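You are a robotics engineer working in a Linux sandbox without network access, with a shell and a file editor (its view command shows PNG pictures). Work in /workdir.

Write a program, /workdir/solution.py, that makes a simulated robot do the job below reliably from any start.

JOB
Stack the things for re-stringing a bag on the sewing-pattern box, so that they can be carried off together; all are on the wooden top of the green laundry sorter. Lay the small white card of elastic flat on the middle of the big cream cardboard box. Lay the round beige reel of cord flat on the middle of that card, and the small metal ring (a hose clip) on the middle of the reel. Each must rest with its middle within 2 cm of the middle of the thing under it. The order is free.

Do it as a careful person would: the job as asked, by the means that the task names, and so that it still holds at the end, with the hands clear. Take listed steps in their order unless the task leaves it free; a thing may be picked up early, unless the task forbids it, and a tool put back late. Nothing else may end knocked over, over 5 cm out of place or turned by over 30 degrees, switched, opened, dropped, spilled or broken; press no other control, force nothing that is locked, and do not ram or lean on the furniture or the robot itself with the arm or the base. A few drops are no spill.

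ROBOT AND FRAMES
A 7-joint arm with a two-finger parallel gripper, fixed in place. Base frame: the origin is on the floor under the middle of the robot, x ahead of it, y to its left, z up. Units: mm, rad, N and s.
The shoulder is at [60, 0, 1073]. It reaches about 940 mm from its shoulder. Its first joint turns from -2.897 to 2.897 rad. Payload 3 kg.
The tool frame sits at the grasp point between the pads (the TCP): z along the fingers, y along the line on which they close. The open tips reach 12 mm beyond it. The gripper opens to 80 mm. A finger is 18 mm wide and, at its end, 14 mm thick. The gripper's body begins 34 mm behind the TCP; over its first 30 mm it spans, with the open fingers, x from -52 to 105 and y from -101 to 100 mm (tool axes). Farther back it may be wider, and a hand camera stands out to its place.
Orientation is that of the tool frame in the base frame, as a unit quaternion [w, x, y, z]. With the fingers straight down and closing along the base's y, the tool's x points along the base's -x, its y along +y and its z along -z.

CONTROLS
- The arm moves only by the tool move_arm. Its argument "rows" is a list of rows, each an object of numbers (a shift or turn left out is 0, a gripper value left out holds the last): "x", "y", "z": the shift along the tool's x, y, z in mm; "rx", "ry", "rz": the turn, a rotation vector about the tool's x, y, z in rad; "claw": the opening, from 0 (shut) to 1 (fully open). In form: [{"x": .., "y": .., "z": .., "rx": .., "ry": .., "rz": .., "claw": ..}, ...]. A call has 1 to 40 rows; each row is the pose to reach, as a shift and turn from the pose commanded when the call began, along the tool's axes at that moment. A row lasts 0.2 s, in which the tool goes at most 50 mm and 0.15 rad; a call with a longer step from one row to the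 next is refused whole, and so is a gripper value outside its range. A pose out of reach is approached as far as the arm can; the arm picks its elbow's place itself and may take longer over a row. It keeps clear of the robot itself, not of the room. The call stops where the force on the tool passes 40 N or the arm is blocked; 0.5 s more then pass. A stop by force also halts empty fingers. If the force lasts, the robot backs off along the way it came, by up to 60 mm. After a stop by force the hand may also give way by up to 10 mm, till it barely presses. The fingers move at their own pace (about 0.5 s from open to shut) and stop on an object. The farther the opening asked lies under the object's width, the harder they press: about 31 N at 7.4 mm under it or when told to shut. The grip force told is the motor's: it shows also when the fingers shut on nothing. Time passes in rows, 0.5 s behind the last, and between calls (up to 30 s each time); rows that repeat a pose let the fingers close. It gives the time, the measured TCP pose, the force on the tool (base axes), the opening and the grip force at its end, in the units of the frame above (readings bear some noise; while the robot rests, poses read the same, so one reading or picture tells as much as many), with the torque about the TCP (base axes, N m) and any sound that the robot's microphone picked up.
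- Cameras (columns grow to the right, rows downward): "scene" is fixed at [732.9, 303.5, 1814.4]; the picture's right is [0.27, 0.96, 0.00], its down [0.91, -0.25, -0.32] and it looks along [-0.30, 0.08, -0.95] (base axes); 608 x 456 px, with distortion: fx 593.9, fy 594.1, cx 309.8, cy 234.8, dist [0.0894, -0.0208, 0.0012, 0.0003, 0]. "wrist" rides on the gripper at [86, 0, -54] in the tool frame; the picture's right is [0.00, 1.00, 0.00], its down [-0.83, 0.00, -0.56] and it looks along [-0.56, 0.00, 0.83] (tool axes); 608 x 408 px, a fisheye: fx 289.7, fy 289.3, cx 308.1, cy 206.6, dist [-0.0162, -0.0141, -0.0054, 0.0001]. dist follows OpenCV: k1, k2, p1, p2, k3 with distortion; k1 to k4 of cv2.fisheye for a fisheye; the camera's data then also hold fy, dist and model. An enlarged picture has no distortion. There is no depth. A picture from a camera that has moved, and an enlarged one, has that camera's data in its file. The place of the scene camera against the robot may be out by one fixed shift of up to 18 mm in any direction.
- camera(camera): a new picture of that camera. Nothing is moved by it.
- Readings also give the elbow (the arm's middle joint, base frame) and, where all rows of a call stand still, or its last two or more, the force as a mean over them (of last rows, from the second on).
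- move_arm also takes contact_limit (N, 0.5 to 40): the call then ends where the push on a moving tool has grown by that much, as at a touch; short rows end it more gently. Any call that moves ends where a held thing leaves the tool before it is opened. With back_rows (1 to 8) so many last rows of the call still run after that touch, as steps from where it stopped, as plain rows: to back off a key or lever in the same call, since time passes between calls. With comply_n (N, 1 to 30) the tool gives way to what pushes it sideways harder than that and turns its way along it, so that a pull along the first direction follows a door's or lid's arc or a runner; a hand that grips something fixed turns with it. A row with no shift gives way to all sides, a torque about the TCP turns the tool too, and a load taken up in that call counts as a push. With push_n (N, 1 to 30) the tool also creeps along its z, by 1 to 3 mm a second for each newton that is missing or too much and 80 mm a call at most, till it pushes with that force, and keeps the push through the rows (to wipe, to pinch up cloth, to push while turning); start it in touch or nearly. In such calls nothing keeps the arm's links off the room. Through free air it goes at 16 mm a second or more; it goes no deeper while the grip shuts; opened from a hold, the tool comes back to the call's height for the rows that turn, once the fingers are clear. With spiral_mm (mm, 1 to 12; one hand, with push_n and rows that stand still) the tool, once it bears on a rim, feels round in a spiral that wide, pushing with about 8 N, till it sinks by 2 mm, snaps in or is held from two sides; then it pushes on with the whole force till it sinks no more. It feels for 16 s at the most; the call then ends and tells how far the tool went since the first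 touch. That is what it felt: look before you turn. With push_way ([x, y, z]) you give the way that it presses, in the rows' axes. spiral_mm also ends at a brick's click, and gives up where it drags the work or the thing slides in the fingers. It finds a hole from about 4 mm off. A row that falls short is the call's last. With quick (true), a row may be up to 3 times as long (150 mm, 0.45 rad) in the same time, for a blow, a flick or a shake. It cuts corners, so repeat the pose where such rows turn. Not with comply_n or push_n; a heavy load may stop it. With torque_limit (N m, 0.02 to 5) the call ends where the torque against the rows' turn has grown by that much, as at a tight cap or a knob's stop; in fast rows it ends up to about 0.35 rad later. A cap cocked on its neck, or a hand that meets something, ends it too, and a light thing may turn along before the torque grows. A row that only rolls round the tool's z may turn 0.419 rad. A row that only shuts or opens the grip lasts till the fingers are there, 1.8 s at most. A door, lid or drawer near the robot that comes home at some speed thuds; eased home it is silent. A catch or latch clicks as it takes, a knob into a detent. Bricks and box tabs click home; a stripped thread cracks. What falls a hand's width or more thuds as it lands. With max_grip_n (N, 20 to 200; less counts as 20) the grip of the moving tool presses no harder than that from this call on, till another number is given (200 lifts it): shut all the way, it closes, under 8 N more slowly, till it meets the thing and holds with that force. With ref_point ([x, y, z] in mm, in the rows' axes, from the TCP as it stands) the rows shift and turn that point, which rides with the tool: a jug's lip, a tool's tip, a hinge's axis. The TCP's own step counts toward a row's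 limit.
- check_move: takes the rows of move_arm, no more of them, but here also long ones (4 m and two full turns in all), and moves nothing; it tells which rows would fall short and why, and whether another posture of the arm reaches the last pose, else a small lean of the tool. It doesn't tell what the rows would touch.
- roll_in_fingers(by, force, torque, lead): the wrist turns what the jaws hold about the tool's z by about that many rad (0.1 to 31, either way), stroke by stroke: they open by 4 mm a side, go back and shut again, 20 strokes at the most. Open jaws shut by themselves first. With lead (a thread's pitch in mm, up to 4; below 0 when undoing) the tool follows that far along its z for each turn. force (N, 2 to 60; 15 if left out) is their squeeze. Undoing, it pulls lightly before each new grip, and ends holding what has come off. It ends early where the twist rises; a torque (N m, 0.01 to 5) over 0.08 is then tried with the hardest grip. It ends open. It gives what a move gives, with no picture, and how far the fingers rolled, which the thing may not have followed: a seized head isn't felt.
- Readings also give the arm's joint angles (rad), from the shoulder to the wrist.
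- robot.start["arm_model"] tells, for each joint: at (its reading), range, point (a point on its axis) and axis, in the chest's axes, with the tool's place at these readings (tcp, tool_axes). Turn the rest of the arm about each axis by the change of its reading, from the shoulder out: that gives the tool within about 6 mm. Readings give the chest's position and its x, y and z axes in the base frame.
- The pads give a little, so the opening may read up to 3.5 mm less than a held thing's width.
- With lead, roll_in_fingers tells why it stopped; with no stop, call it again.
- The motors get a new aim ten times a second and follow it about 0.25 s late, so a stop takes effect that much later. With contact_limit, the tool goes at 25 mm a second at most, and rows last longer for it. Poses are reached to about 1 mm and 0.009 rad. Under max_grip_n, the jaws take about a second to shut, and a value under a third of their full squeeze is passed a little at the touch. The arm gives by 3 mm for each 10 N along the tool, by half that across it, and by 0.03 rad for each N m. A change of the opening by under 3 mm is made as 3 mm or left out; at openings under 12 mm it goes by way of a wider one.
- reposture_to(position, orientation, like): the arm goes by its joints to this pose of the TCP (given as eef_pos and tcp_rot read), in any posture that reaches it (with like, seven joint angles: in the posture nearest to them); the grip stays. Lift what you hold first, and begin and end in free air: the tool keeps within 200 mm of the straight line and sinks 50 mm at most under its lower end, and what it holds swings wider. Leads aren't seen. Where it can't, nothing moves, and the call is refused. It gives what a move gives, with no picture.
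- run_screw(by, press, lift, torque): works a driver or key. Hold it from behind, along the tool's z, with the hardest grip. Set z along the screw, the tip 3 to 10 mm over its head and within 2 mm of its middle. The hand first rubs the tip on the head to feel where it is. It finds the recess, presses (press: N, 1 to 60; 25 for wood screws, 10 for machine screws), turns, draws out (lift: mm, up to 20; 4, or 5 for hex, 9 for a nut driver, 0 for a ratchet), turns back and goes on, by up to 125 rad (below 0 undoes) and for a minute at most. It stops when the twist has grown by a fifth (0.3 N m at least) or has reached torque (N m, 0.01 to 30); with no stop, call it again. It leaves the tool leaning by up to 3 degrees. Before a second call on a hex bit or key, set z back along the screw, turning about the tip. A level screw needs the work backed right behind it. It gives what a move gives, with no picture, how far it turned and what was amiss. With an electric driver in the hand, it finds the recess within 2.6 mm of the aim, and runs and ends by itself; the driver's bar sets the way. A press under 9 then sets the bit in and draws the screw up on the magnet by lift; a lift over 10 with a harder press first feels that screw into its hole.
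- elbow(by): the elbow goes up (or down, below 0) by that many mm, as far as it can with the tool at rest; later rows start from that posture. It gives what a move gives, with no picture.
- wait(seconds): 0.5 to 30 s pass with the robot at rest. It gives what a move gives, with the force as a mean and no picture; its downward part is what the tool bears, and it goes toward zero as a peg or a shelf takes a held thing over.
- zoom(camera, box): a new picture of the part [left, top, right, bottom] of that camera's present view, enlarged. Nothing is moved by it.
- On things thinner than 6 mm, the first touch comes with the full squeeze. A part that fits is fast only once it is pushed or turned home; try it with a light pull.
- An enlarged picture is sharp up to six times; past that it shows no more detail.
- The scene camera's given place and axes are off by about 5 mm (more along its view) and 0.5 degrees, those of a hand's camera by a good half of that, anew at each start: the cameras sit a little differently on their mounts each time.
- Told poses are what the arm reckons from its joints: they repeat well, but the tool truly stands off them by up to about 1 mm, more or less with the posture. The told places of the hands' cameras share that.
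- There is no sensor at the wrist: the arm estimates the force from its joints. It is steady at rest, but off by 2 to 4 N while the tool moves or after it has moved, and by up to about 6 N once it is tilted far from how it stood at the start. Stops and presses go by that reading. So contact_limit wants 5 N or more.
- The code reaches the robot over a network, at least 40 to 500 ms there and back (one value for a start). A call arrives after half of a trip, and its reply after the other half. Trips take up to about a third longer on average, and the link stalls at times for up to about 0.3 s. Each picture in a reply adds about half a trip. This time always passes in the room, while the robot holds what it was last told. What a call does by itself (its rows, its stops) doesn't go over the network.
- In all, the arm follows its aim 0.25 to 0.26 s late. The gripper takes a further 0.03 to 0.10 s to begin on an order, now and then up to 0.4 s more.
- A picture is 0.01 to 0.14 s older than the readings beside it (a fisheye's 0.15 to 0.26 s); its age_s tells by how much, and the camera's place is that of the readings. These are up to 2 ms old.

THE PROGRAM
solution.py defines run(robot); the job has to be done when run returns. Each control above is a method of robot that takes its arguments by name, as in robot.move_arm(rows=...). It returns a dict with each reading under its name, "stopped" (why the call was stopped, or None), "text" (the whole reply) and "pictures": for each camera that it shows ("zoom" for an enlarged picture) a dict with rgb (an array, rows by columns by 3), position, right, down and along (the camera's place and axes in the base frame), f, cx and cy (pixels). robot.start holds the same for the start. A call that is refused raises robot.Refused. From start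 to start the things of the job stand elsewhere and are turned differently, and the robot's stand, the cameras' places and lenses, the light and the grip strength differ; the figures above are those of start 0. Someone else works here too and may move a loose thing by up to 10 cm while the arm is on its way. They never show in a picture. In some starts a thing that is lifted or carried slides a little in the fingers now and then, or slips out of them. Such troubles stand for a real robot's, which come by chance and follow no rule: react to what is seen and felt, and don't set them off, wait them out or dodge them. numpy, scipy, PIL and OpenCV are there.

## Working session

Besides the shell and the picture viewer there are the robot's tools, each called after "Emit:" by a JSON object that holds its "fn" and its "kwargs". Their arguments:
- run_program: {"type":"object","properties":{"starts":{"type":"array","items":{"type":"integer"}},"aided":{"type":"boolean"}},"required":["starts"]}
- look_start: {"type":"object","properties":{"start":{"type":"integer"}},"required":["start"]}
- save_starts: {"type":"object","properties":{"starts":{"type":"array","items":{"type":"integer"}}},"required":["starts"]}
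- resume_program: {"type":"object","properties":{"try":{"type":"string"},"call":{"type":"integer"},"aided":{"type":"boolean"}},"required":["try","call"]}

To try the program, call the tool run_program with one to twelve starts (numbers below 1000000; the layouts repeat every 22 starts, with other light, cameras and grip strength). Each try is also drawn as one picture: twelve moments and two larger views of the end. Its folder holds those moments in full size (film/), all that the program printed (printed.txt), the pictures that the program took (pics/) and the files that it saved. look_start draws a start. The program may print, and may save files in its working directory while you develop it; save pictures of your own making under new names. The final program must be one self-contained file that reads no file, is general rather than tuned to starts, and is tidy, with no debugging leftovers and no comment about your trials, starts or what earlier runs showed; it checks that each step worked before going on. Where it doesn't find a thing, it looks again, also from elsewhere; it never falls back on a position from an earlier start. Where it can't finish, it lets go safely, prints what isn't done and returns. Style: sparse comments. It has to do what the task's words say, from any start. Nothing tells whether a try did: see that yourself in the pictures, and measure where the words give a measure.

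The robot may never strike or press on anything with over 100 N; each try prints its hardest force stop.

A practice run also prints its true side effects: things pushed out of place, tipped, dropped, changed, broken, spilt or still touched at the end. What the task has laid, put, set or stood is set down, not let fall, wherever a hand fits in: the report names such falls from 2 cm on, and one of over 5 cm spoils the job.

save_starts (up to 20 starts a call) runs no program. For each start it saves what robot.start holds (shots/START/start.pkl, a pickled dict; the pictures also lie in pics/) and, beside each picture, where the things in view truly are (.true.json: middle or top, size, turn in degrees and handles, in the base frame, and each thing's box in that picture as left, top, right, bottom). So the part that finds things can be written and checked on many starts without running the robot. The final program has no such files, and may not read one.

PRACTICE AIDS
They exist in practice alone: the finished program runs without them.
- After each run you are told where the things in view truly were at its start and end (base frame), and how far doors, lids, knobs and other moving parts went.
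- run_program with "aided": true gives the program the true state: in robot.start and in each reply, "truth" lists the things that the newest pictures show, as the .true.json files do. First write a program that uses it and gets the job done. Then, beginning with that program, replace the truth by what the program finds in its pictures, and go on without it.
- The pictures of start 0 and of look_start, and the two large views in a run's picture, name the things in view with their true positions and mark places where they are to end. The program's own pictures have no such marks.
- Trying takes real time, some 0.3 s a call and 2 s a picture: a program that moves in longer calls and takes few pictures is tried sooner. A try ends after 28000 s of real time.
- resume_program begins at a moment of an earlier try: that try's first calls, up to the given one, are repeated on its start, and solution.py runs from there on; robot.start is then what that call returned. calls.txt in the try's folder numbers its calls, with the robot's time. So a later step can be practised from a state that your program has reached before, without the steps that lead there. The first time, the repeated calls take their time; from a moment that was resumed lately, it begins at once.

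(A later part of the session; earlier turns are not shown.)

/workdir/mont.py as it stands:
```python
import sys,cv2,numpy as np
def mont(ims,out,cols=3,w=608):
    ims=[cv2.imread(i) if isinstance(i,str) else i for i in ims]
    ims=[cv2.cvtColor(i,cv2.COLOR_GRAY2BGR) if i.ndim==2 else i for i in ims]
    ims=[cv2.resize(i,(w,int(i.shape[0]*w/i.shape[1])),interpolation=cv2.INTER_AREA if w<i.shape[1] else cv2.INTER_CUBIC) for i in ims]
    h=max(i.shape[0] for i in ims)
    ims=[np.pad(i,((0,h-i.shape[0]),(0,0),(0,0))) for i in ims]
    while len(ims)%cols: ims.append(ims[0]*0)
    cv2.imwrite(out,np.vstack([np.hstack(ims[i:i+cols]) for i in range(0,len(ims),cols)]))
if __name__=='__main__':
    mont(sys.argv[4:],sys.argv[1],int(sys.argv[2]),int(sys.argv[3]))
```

View /workdir/pics/a.png

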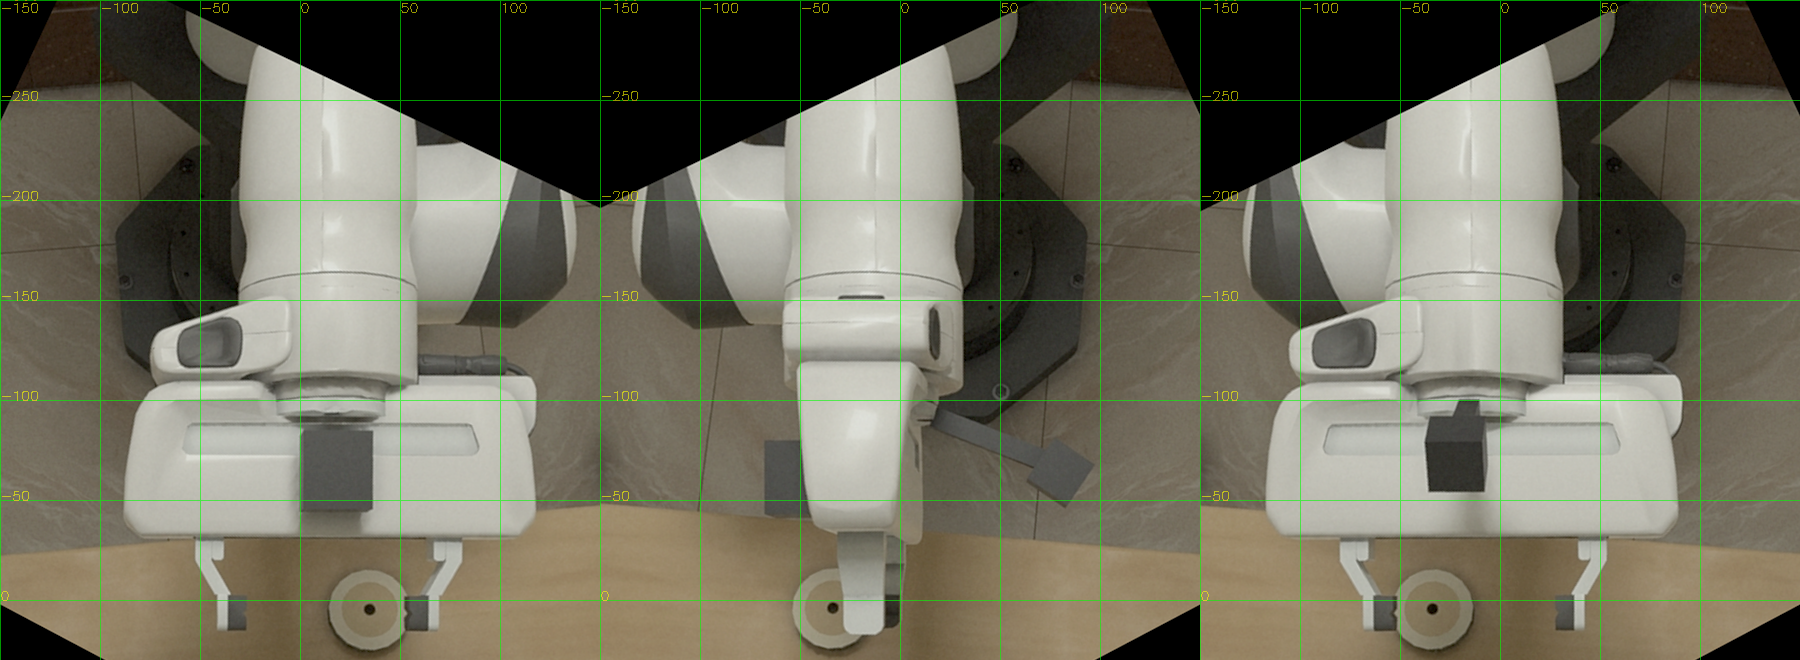

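```bash
cd /workdir; cat > dev.py <<'E'
import json,pickle,glob,os,numpy as np,cv2
from mont import mont
def load(path):
    c=json.load(open(path[:-4]+'.json'))
    for k in ('position','right','down','along','dist'):
        if k in c: c[k]=np.array(c[k],float)
    c['rgb']=cv2.imread(path)[...,::-1].copy()
    return c
def truth(i):
    T={}
    for cam in ('scene','wrist'):
        for t in json.load(open(f'shots/{i}/pics/000_{cam}.true.json'))['things']:
            T.setdefault(t['name'],t)
    return T
def proj(c,P):
    d=P-c['position']
    x,y,z=d@c['right'],d@c['down'],d@c['along']
    k=c.get('dist')
    if c.get('model')=='fisheye':
        r=np.hypot(x,y)+1e-9;t=np.arctan2(r,z);t2=t*t
        s=t*(1+t2*(k[0]+t2*(k[1]+t2*(k[2]+t2*k[3]))))/r;a,b=x*s,y*s
    else:
        a,b=x/z,y/z
        if k is not None:
            r=a*a+b*b;s=1+r*(k[0]+r*(k[1]+r*k[4]))
            a,b=a*s+2*k[2]*a*b+k[3]*(r+2*a*a),b*s+k[2]*(r+2*b*b)+2*k[3]*a*b
    return c['cx']+c['f']*a,c['cy']+c.get('fy',c['f'])*b
def ortho(c,ctr,yaw,hx,hy,S):
    x,y=np.meshgrid(np.arange(-hx,hx,1/S),np.arange(hy,-hy,-1/S))
    P=np.stack([ctr[0]+x*np.cos(yaw)-y*np.sin(yaw),ctr[1]+x*np.sin(yaw)+y*np.cos(yaw),x*0+ctr[2]],-1)
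    u,v=proj(c,P)
    return cv2.remap(c['rgb'][...,::-1].copy(),u.astype('f4'),v.astype('f4'),cv2.INTER_LINEAR)
def grid(im,hx,hy,S,step):
    g=im.copy()
    for t in range(-(hx//step)*step,hx,step): cv2.line(g,(int((t+hx)*S),0),(int((t+hx)*S),2000),(0,255,0),1); cv2.putText(im,str(t),(int((t+hx)*S),12),0,.4,(0,255,255))
    for t in range(-(hy//step)*step,hy,step): cv2.line(g,(0,int((hy-t)*S)),(2000,int((hy-t)*S)),(0,255,0),1); cv2.putText(im,str(t),(0,int((hy-t)*S)),0,.4,(0,255,255))
    return cv2.addWeighted(im,.7,g,.3,0)
E
python3 - <<'E'
from dev import *
T=truth(5);ims=[]
for n,f,h,S,st,dz in [('pattern box',4,125,2.4,20,70),('elastic card',1,50,6,10,6),('large hose clip',3,25,12,5,9)]:
    t=T[n];c=load(f'runs/002_start5/pics/00{f}_zoom.png')
    ims.append(grid(ortho(c,[t['centre'][0]-8,t['centre'][1]+13,868+dz],np.radians(t['yaw']),h,h,S),h,h,S,st))
mont(ims,'pics/a.png',3,600)
for i in range(12):
    c=load(f'shots/{i}/pics/000_scene.png');T=truth(i)
    im=ortho(c,[500,500,868],np.pi/4,400,700,1).astype('f4')
    ok=im.min(-1)>0
    W=np.log((im[...,2]+3)/(im[...,0]+3));W[~ok]=np.nan
    g=np.nan_to_num(np.nanmedian(W[400:1000,2:]-W[400:1000,:-2],0))
    f=np.argmax(g[:400])+1-400+707;b=np.argmin(g[400:])+1+707
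    s=''
    for n in ['elastic card','cord reel','large hose clip','pattern box']:
        x,y,_=T[n]['centre'];s+=f' | {n[-4:]} d={(x+y)/2**.5-f:.0f} u={(y-x)/2**.5:.0f} r={np.hypot(x-60,y):.0f}'
    print(i,f,b,b-f,s)
E
```

```text
0 525 944 419  | card d=52 u=-247 r=573 | reel d=294 u=122 r=794 | clip d=119 u=-322 r=663 |  box d=113 u=-8 r=596
1 446 860 414  | card d=67 u=-450 r=623 | reel d=321 u=87 r=736 | clip d=92 u=-333 r=575 |  box d=194 u=-151 r=607
2 538 958 420  | card d=47 u=-17 r=544 | reel d=92 u=121 r=610 | clip d=115 u=-355 r=686 |  box d=256 u=-134 r=757
3 541 956 415  | card d=79 u=-194 r=597 | reel d=44 u=113 r=565 | clip d=341 u=-195 r=854 |  box d=270 u=93 r=780
4 506 919 413  | card d=54 u=-293 r=575 | reel d=270 u=167 r=763 | clip d=129 u=-293 r=643 |  box d=241 u=4 r=706
5 590 1006 416  | card d=128 u=-311 r=727 | reel d=72 u=-18 r=620 | clip d=204 u=-105 r=754 |  box d=292 u=52 r=845
6 489 901 412  | card d=273 u=-259 r=752 | reel d=46 u=67 r=505 | clip d=84 u=-299 r=590 |  box d=200 u=-7 r=647
7 484 961 477  | card d=155 u=76 r=608 | reel d=307 u=269 r=811 | clip d=350 u=-129 r=796 |  box d=327 u=81 r=779
8 584 996 412  | card d=91 u=-307 r=685 | reel d=69 u=181 r=651 | clip d=245 u=-186 r=800 |  box d=86 u=-48 r=628
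9 496 911 415  | card d=39 u=-194 r=516 | reel d=360 u=266 r=870 | clip d=356 u=-1 r=811 |  box d=138 u=105 r=609
10 528 942 414  | card d=295 u=-106 r=783 | reel d=59 u=358 r=676 | clip d=99 u=-120 r=590 |  box d=115 u=160 r=634
11 495 911 416  | card d=87 u=-243 r=575 | reel d=28 u=49 r=489 | clip d=270 u=-110 r=726 |  box d=284 u=70 r=745
numpy/lib/_nanfunctions_impl.py:1216: RuntimeWarning: All-NaN slice encountered
  return fnb._ureduce(a, func=_nanmedian, keepdims=keepdims,
```

View /workdir/pics/a.png

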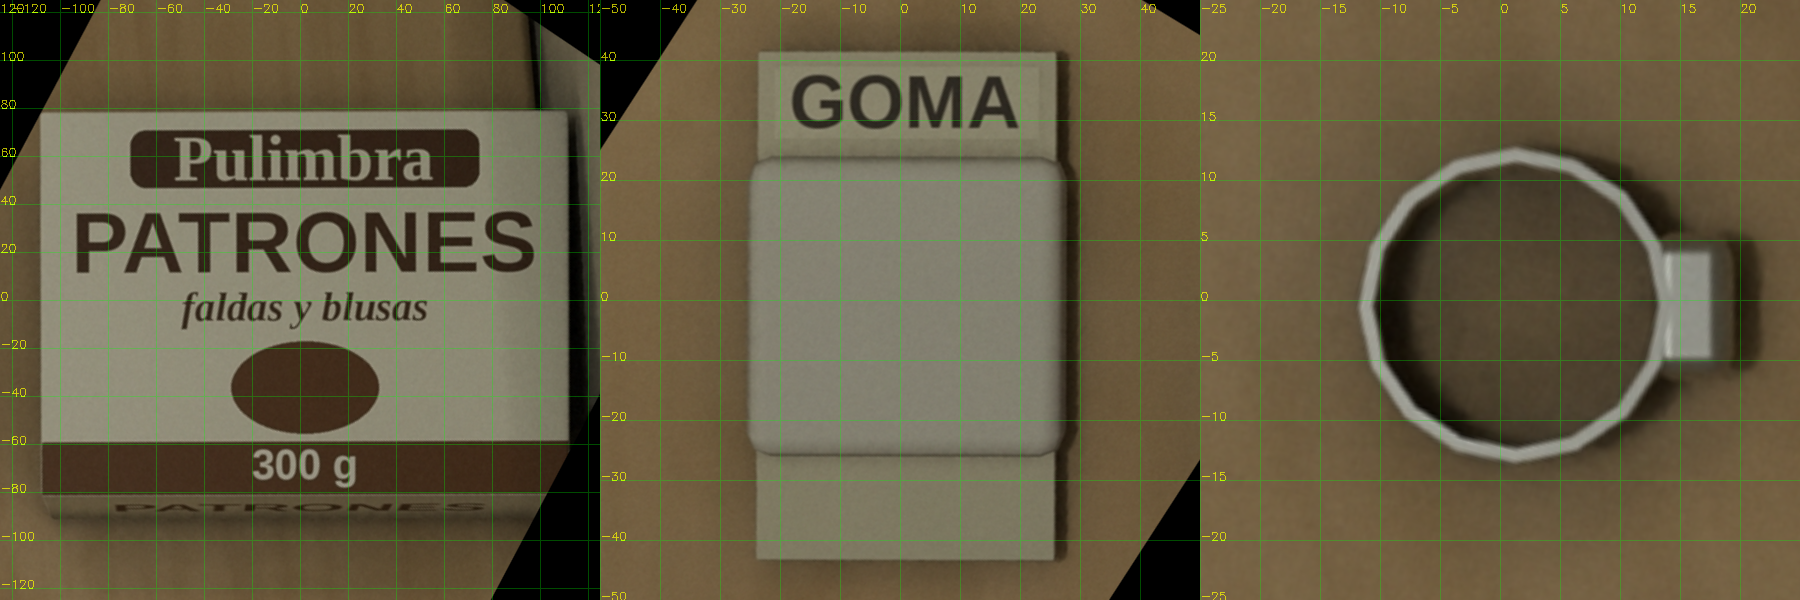

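```bash
mkdir -p /workdir/src; cd /workdir; cat > src/a_vision.py <<'E'
"""Stack the card of elastic, the reel of cord and the hose clip on the sewing-pattern box.

The scene camera gives rough places and the wrist camera exact ones. A hand pose is
[x, y, z, heading, lean]: the wrist camera looks along the heading, and a positive lean
swings the fingertips that way. Lengths are in mm, angles in rad.
"""
import itertools
from dataclasses import dataclass, replace

import cv2
import numpy as np
from scipy import ndimage
from scipy.spatial.transform import Rotation

BOX, CARD, REEL, CLIP, DISH = "pattern box", "card of elastic", "reel of cord", "hose clip", "dish"
STACK = [BOX, CARD, REEL, CLIP]

SORTER_HEIGHT = 868.0
SORTER_DEPTH = 416.0
CARTON_HEIGHT = 160.0
CARTON_BAND = 26.0  # the purple cartons have a pale band at their foot


class Trouble(Exception):
    """A step did not work."""


def unit(angle):
    return np.stack([np.cos(angle), np.sin(angle)], -1)


def turned(xy, angle):
    c, s = np.cos(angle), np.sin(angle)
    return np.stack([c * xy[..., 0] - s * xy[..., 1], s * xy[..., 0] + c * xy[..., 1]], -1)


def at_height(xy, z):
    return np.concatenate([xy, np.broadcast_to(z, xy.shape[:-1])[..., None]], -1)


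def square_grid(centre, half, step):
    ticks = np.arange(-round(half / step), round(half / step) + 1) * step
    return np.stack(np.meshgrid(ticks, ticks), -1) + centre


def combinations(*axes):
    return np.array(list(itertools.product(*axes)), float)


def length(v):
    return np.linalg.norm(v, axis=-1)


# ---------------------------------------------------------------- the things

def line(a, b, z, count):
    """Edge points (x, y, z, nx, ny) from a to b; the normal points to the brighter, left side."""
    a, b = np.array(a, float), np.array(b, float)
    points = a + (b - a) * ((np.arange(count) + 0.5) / count)[:, None]
    return np.hstack([at_height(points, z), np.tile(turned(b - a, np.pi / 2) / length(b - a), (count, 1))])


def rectangle(left, right, low, high, z, spacing, inside):
    corners = np.array([(left, low), (right, low), (right, high), (left, high)], float)[::inside]
    return np.vstack([line(a, b, z, max(1, round(length(b - a) / spacing)))
                      for a, b in zip(corners, np.roll(corners, -1, 0))])


def ellipse(centre, radii, z, count, inside):
    rays = unit(np.arange(count) * 2 * np.pi / count)
    normals = -inside * rays / radii
    return np.hstack([at_height(centre + rays * radii, z), normals / length(normals)[:, None]])


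@dataclass(frozen=True)
class Shape:
    half: tuple
    height: float
    round: bool
    edges: np.ndarray
    step: float  # grid on which it is searched for
    turns: int
    colour: tuple = (0.0, 0.0, 1.0)  # weights of log red, green and blue
    enough: float = 0.55


BRIGHT, DARK = 1, -1
SHAPES = {
    BOX: Shape((110, 80), 70, False, np.vstack([
        rectangle(-110, 110, -57.6, 80, 70, 10, BRIGHT),
        rectangle(-72.6, 72.6, 48, 72, 70, 12, DARK),
        ellipse((0, -35.2), (30.8, 19.2), 70, 16, DARK)]), 5.0, 90),
    CARD: Shape((26.5, 42.5), 10, False, np.vstack([
        line((-25, -42.5), (25, -42.5), 5.6, 16), line((25, 42.5), (-25, 42.5), 5.6, 16),
        line((26.5, -22), (26.5, 22), 5.6, 10), line((-26.5, 22), (-26.5, -22), 5.6, 10),
        line((25, -42), (25, -26), 5.6, 5), line((25, 26), (25, 42), 5.6, 5),
        line((-25, -26), (-25, -42), 5.6, 5), line((-25, 42), (-25, 26), 5.6, 5)]), 2.0, 60),
    REEL: Shape((32, 32), 20, True, np.vstack([
        ellipse((0, 0), (31.7, 31.7), 20, 36, BRIGHT),
        ellipse((0, 0), (22.2, 22.2), 20, 48, DARK),
        ellipse((0, 0), (4.8, 4.8), 20, 16, DARK)]), 1.5, 1),
    CLIP: Shape((13.2, 13.2), 9, True, np.vstack([
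        ellipse((0, 0), (13.1, 13.1), 9, 48, BRIGHT),
        ellipse((0, 0), (11.7, 11.7), 9, 48, DARK)]), 0.6, 1),
    DISH: Shape((55, 55), 24, True, ellipse((0, 0), (54.5, 54.5), 24, 60, BRIGHT), 3.0, 1),
}
# From afar the clip's thin rim is lost, and it shows as a dark spot.
CLIP_SPOT = replace(SHAPES[CLIP], edges=ellipse((0, 0), (12.5, 12.5), 5, 32, DARK), step=2.0,
                    colour=(1.0, 0.0, 0.0))


@dataclass
class Block:
    """An upright prism with a rounded rectangle for its plan."""
    xy: np.ndarray
    yaw: float
    half: tuple
    top: float
    rounding: float = 0.0

    def beside(self, xy):
        d = np.abs(turned(xy - self.xy, -self.yaw)) - self.half + self.rounding
        return length(np.maximum(d, 0)) + np.minimum(d.max(-1), 0) - self.rounding

    def distance(self, points):
        side, over = self.beside(points[..., :2]), points[..., 2] - self.top
        return np.where((side > 0) & (over > 0), np.hypot(side, over), np.maximum(side, over))


@dataclass
class Thing:
    name: str
    xy: np.ndarray
    foot: float
    yaw: float = 0.0
    score: float = 0.0

    @property
    def shape(self):
        return SHAPES[self.name]

    @property
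    def top(self):
        return self.foot + self.shape.height

    @property
    def block(self):
        return Block(self.xy, self.yaw, self.shape.half, self.top, self.shape.half[0] * self.shape.round)

    def hull(self, margin=0.0):
        rim = unit(np.arange(24) * np.pi / 12)
        if not self.shape.round:
            rim /= np.abs(rim).max(1, keepdims=True)
        rim = self.xy + turned(rim * np.add(self.shape.half, margin), self.yaw)
        return np.vstack([at_height(rim, self.foot), at_height(rim, self.top)])


@dataclass
class Worktop:
    """The sorter's top as a strip; the heading points across it, to the wall."""
    heading: float
    front: float

    def depth(self, xy):
        return xy @ unit(self.heading) - self.front

    def along(self, xy):
        return xy @ unit(self.heading + np.pi / 2)

    def point(self, depth, along):
        return turned(np.stack([self.front + depth, along], -1), self.heading)

    def holds(self, xy, margin=0.0):
        return np.abs(self.depth(xy) - SORTER_DEPTH / 2) < SORTER_DEPTH / 2 - margin


# ---------------------------------------------------------------- seeing

class View:
    """A picture with its camera, and a mask of the pixels that can be trusted."""

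    def __init__(self, picture):
        self.lens = picture
        self.position = np.array(picture["position"], float)
        self.axes = np.array([picture[k] for k in ("right", "down", "along")], float)
        self.rgb = np.asarray(picture["rgb"], np.float32)
        self.open = np.ones(self.rgb.shape[:2], np.uint8)
        if picture.get("model") == "fisheye":
            v, u = np.indices(self.open.shape)
            self.open[np.hypot(u - picture["cx"], v - picture["cy"]) > 0.49 * self.open.shape[1]] = 0

    def pixels(self, points):
        x, y, z = np.moveaxis((points - self.position) @ self.axes.T, -1, 0)
        lens, k = self.lens, self.lens.get("dist")
        if lens.get("model") == "fisheye":
            r = np.hypot(x, y) + 1e-9
            t = np.minimum(np.arctan2(r, z), 1.5)
            s = t * (1 + k[0] * t ** 2 + k[1] * t ** 4 + k[2] * t ** 6 + k[3] * t ** 8) / r
            a, b = x * s, y * s
        else:
            z = np.maximum(z, 1e-3)
            a, b = np.clip(x / z, -5, 5), np.clip(y / z, -5, 5)
            if k is not None:
                r = np.minimum(a * a + b * b, 2.0)
                s = 1 + k[0] * r + k[1] * r ** 2 + k[4] * r ** 3
                a, b = (a * s + 2 * k[2] * a * b + k[3] * (r + 2 * a * a),
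                        b * s + 2 * k[3] * a * b + k[2] * (r + 2 * b * b))
        return np.stack([lens["cx"] + lens["f"] * a, lens["cy"] + lens.get("fy", lens["f"]) * b],
                        -1).astype(np.float32)

    def pixel_size(self, point):
        return length(point - self.position) / self.lens["f"]

    def hide(self, points):
        cv2.fillConvexPoly(self.open, cv2.convexHull(np.round(self.pixels(points)).astype(np.int32)), 0)

    def shows(self, pixels):
        return cv2.remap(self.open, pixels, None, cv2.INTER_NEAREST)

    def tone(self, colour, blur):
        return np.log(cv2.GaussianBlur(self.rgb, (0, 0), max(blur, 0.5)) + 8) @ np.float32(colour)

    def slopes(self, colour, grid, z):
        """The tone's gradient over a level grid, softly normalised, and where it is known."""
        points = at_height(grid, z)
        step = length(grid[0, 1] - grid[0, 0])
        pixels = self.pixels(points)
        tone = self.tone(colour, min(0.4 * step / self.pixel_size(points.mean((0, 1))), 4.0))
        flat = cv2.GaussianBlur(sample(tone, pixels), (0, 0), 0.7)
        known = cv2.erode(self.shows(pixels), np.ones((3, 3), np.uint8)).astype(np.float32)
        slope = np.stack(np.gradient(flat)[::-1], -1)
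        return slope * (known / np.hypot(length(slope), 0.04))[..., None], known


def sample(image, pixels):
    return cv2.remap(image, pixels, None, cv2.INTER_LINEAR, borderMode=cv2.BORDER_REPLICATE)


def pattern_search(score, start, steps, rounds):
    """Maximise a vectorised score by trying all neighbours and halving the steps."""
    moves = combinations(*[(0, -s, s) if s else (0,) for s in steps])
    best = np.array(start, float)
    for _ in range(rounds):
        scores = score(best + moves)
        best = best + moves[scores.argmax()]
        if scores.argmax() == 0:
            moves = moves / 2
    return best, float(scores.max())


LEAST_SHOWN = 0.4


def candidates(view, shape, foot, centre, radius, allowed, count):
    """The places (x, y, yaw) on a grid where the shape's edges fit best."""
    pad = int(length(shape.edges[:, :2]).max() / shape.step) + 2
    grid = square_grid(centre, radius + pad * shape.step, shape.step)
    slope, known = view.slopes(shape.colour, grid, foot + shape.edges[0, 2])
    grid = grid[pad:-pad, pad:-pad]
    best, best_yaw = np.zeros(grid.shape[:2], np.float32), np.zeros(grid.shape[:2])
    for yaw in np.arange(shape.turns) * 2 * np.pi / shape.turns:
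        u, v = np.round(turned(shape.edges[:, :2], yaw) / shape.step).astype(int).T + pad
        kernel = np.zeros((2 * pad + 1, 2 * pad + 1, 3), np.float32)
        np.add.at(kernel, (v, u), at_height(turned(shape.edges[:, 3:], yaw), 1.0) / len(u))
        fit = cv2.matchTemplate(slope, kernel[..., :2].copy(), cv2.TM_CCORR)
        fit /= np.sqrt(np.maximum(cv2.matchTemplate(known, kernel[..., 2].copy(), cv2.TM_CCORR), LEAST_SHOWN))
        best_yaw[fit > best] = yaw
        best = np.maximum(best, fit)
    best *= allowed(grid)
    v, u = np.nonzero((best == ndimage.maximum_filter(best, 7)) & (best > 0.2))
    return [(*grid[v[i], u[i]], best_yaw[v[i], u[i]]) for i in np.argsort(-best[v, u])[:count]]


def edge_fit(view, tone, edges, poses, gap):
    """For each pose (x, y, foot, yaw): how well the edges in sight show, from -1 to 1."""
    xy = poses[:, None, :2] + turned(edges[:, :2], poses[:, 3:])
    across, z = gap * turned(edges[:, 3:], poses[:, 3:]), poses[:, 2:3] + edges[:, 2]
    bright, dark = view.pixels(at_height(xy + across, z)), view.pixels(at_height(xy - across, z))
    known = view.shows(bright) & view.shows(dark)
    contrast = sample(tone, bright) - sample(tone, dark)
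    return (known * contrast / np.hypot(contrast, 0.1)).mean(1) / np.maximum(known.mean(1), LEAST_SHOWN)


def matches(view, name, foot, centre, radius, allowed=lambda xy: True, shape=None, count=4):
    """Places where the thing may stand at this height, the likeliest first."""
    shape, found = shape or SHAPES[name], []
    for x, y, yaw in candidates(view, shape, foot, centre, radius, allowed, count):
        pose, pixel = (x, y, foot, yaw), view.pixel_size(np.array([x, y, foot + shape.height]))
        for gap in (shape.step, min(shape.step, max(1.2 * pixel, 0.9))):
            tone = view.tone(shape.colour, 0.5 * gap / pixel)
            steps = np.array([1, 1, 0, (shape.turns > 1) / max(shape.half)]) * gap / 2
            pose, score = pattern_search(lambda p: edge_fit(view, tone, shape.edges, p, gap), pose, steps, 8)
        found.append(Thing(name, pose[:2], foot, pose[3], score))
    return sorted(found, key=lambda thing: -thing.score)


def housing_yaw(view, clip):
    """The direction in which the clip's screw housing sticks out."""
    yaws = np.radians(np.arange(0, 360, 4))[:, None]
    patch = turned(combinations(np.linspace(13.8, 16, 4), np.linspace(-4, 4, 7)), yaws)
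    greyness = sample(view.tone((-0.8, 0, 1), 1.0), view.pixels(at_height(clip.xy + patch, clip.top)))
    return float(yaws[greyness.mean(1).argmax(), 0])


def find_worktop(view, centre, headings, fronts):
    """The strip, of the sorter's depth, whose edges best part the wood from its surroundings."""
    grid = square_grid(centre, 600, 3.0)
    slope, _ = view.slopes((1, 0, -1), grid, SORTER_HEIGHT)
    strong = length(slope) > 0.3
    grid, slope = grid[strong] - centre, slope[strong]
    bins = np.arange(-900, 901)
    best = (0.0, None)
    for heading in headings:
        across = slope @ unit(heading)
        votes = np.histogram(grid @ unit(heading), bins - 0.5, weights=across ** 3)[0]
        votes = ndimage.gaussian_filter1d(votes, 2.0)
        fit = np.interp(fronts, bins[:-1], votes) - np.interp(fronts + SORTER_DEPTH, bins[:-1], votes)
        if fit.max() > best[0]:
            best = (fit.max(), Worktop(heading, centre @ unit(heading) + fronts[fit.argmax()]))
    return best[1]
E
cat > t1.py <<'E'
from dev import *
import time
exec(open('src/a_vision.py').read())
N={BOX:'pattern box',CARD:'elastic card',REEL:'cord reel',CLIP:'large hose clip',DISH:'trinket dish'}
import sys
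for i in sorted(map(int,os.listdir('shots'))):
    v=View(load(f'shots/{i}/pics/000_scene.png'));T=truth(i)
    c=(v.position+v.axes[2]*(868-v.position[2])/v.axes[2,2])[:2]
    t0=time.time()
    b=matches(v,BOX,868,c,650)
    w=find_worktop(v,b[0].xy,np.arctan2(*b[0].xy[::-1])+np.radians(np.arange(-80,80,.5)),np.arange(-416,0))
    off=b[0].xy-T[N[BOX]]['centre'][:2]
    s=f'{i} box {off.round()} {b[0].score:.2f}/{b[1].score:.2f} top {np.degrees(w.heading):.1f} {w.front-off@unit(w.heading):.0f}'
    for n in (CARD,REEL,CLIP,DISH):
        m=matches(v,n,868,c,650,lambda xy:w.holds(xy)&(b[0].block.beside(xy)>0),CLIP_SPOT if n==CLIP else None)
        e=(m[0].xy-T[N[n]]['centre'][:2]-off).round() if N[n] in T else ''
        s+=f' | {n[:4]} {e} {m[0].score:.2f}/{m[1].score:.2f}'
    print(s,f'{time.time()-t0:.1f}s')
E
python3 t1.py
```

```text
0 box [-18.   5.] 0.98/0.46 top 45.2 536 | card [ 3. -3.] 0.97/0.60 | reel [-0.  3.] 0.95/0.34 | hose [-350.  474.] 0.95/0.85 | dish  0.98/0.30 4.3s
1 box [7. 8.] 0.99/0.46 top 45.0 433 | card [-1. -1.] 0.97/0.69 | reel [1. 2.] 0.93/0.40 | hose [-257.  394.] 0.94/0.92 | dish  0.99/0.55 4.1s
2 box [7. 1.] 0.98/0.45 top 44.2 534 | card [-6.  0.] 0.95/0.84 | reel [-6.  4.] 0.91/0.50 | hose [-448.  468.] 0.93/0.83 | dish  0.98/0.45 4.2s
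3 box [2. 8.] 0.99/0.64 top 45.3 532 | card [ 2. -2.] 0.98/0.75 | reel [-1. -3.] 0.96/0.35 | hose [ 277. -342.] 0.84/0.75 | dish  0.78/0.44 4.1s
4 box [20.  8.] 0.99/0.69 top 45.2 483 | card [ 1. -2.] 0.98/0.79 | reel [-0.  1.] 0.96/0.39 | hose [-371.  440.] 0.95/0.72 | dish  0.99/0.50 4.3s
5 box [-6. 13.] 0.99/0.68 top 45.2 585 | card [-1. -0.] 0.98/0.61 | reel [-1.  0.] 0.94/0.38 | hose [-149.  193.] 0.98/0.93 | dish  0.99/0.31 4.2s
6 box [10. -6.] 0.99/0.44 top 45.4 484 | card [2. 0.] 0.99/0.75 | reel [ 1. -1.] 0.96/0.42 | hose [ 2. -1.] 0.85/0.82 | dish [ 2. -1.] 0.70/0.53 5.5s
7 box [17. -1.] 0.99/0.46 top 45.3 534 | card [ 0. -1.] 0.98/0.75 | reel [-1.  1.] 0.96/0.38 | hose [-455.  312.] 0.94/0.92 | dish  0.99/0.56 4.2s
8 box [-3. -2.] 0.99/0.43 top 44.9 586 | card [ 1. -1.] 0.98/0.91 | reel [-0.  1.] 0.96/0.50 | hose [ 3. -3.] 0.84/0.73 | dish  0.66/0.34 5.1s
9 box [7. 8.] 0.99/0.70 top 45.3 484 | card [ 2. -2.] 0.97/0.82 | reel [-1.  1.] 0.93/0.44 | hose [-317.  155.] 0.96/0.91 | dish  0.99/0.48 4.8s
10 box [-7. -5.] 0.99/0.49 top 45.2 535 | card [3. 1.] 0.98/0.81 | reel [-1.  2.] 0.95/0.40 | hose [ 401. -107.] 0.83/0.83 | dish  0.94/0.48 4.5s
11 box [ 3. 14.] 0.98/0.64 top 44.7 483 | card [-0. -6.] 0.97/0.77 | reel [-3. -1.] 0.96/0.36 | hose [ 312. -299.] 0.82/0.73 | dish [233.   3.] 0.47/0.34 4.4s
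```

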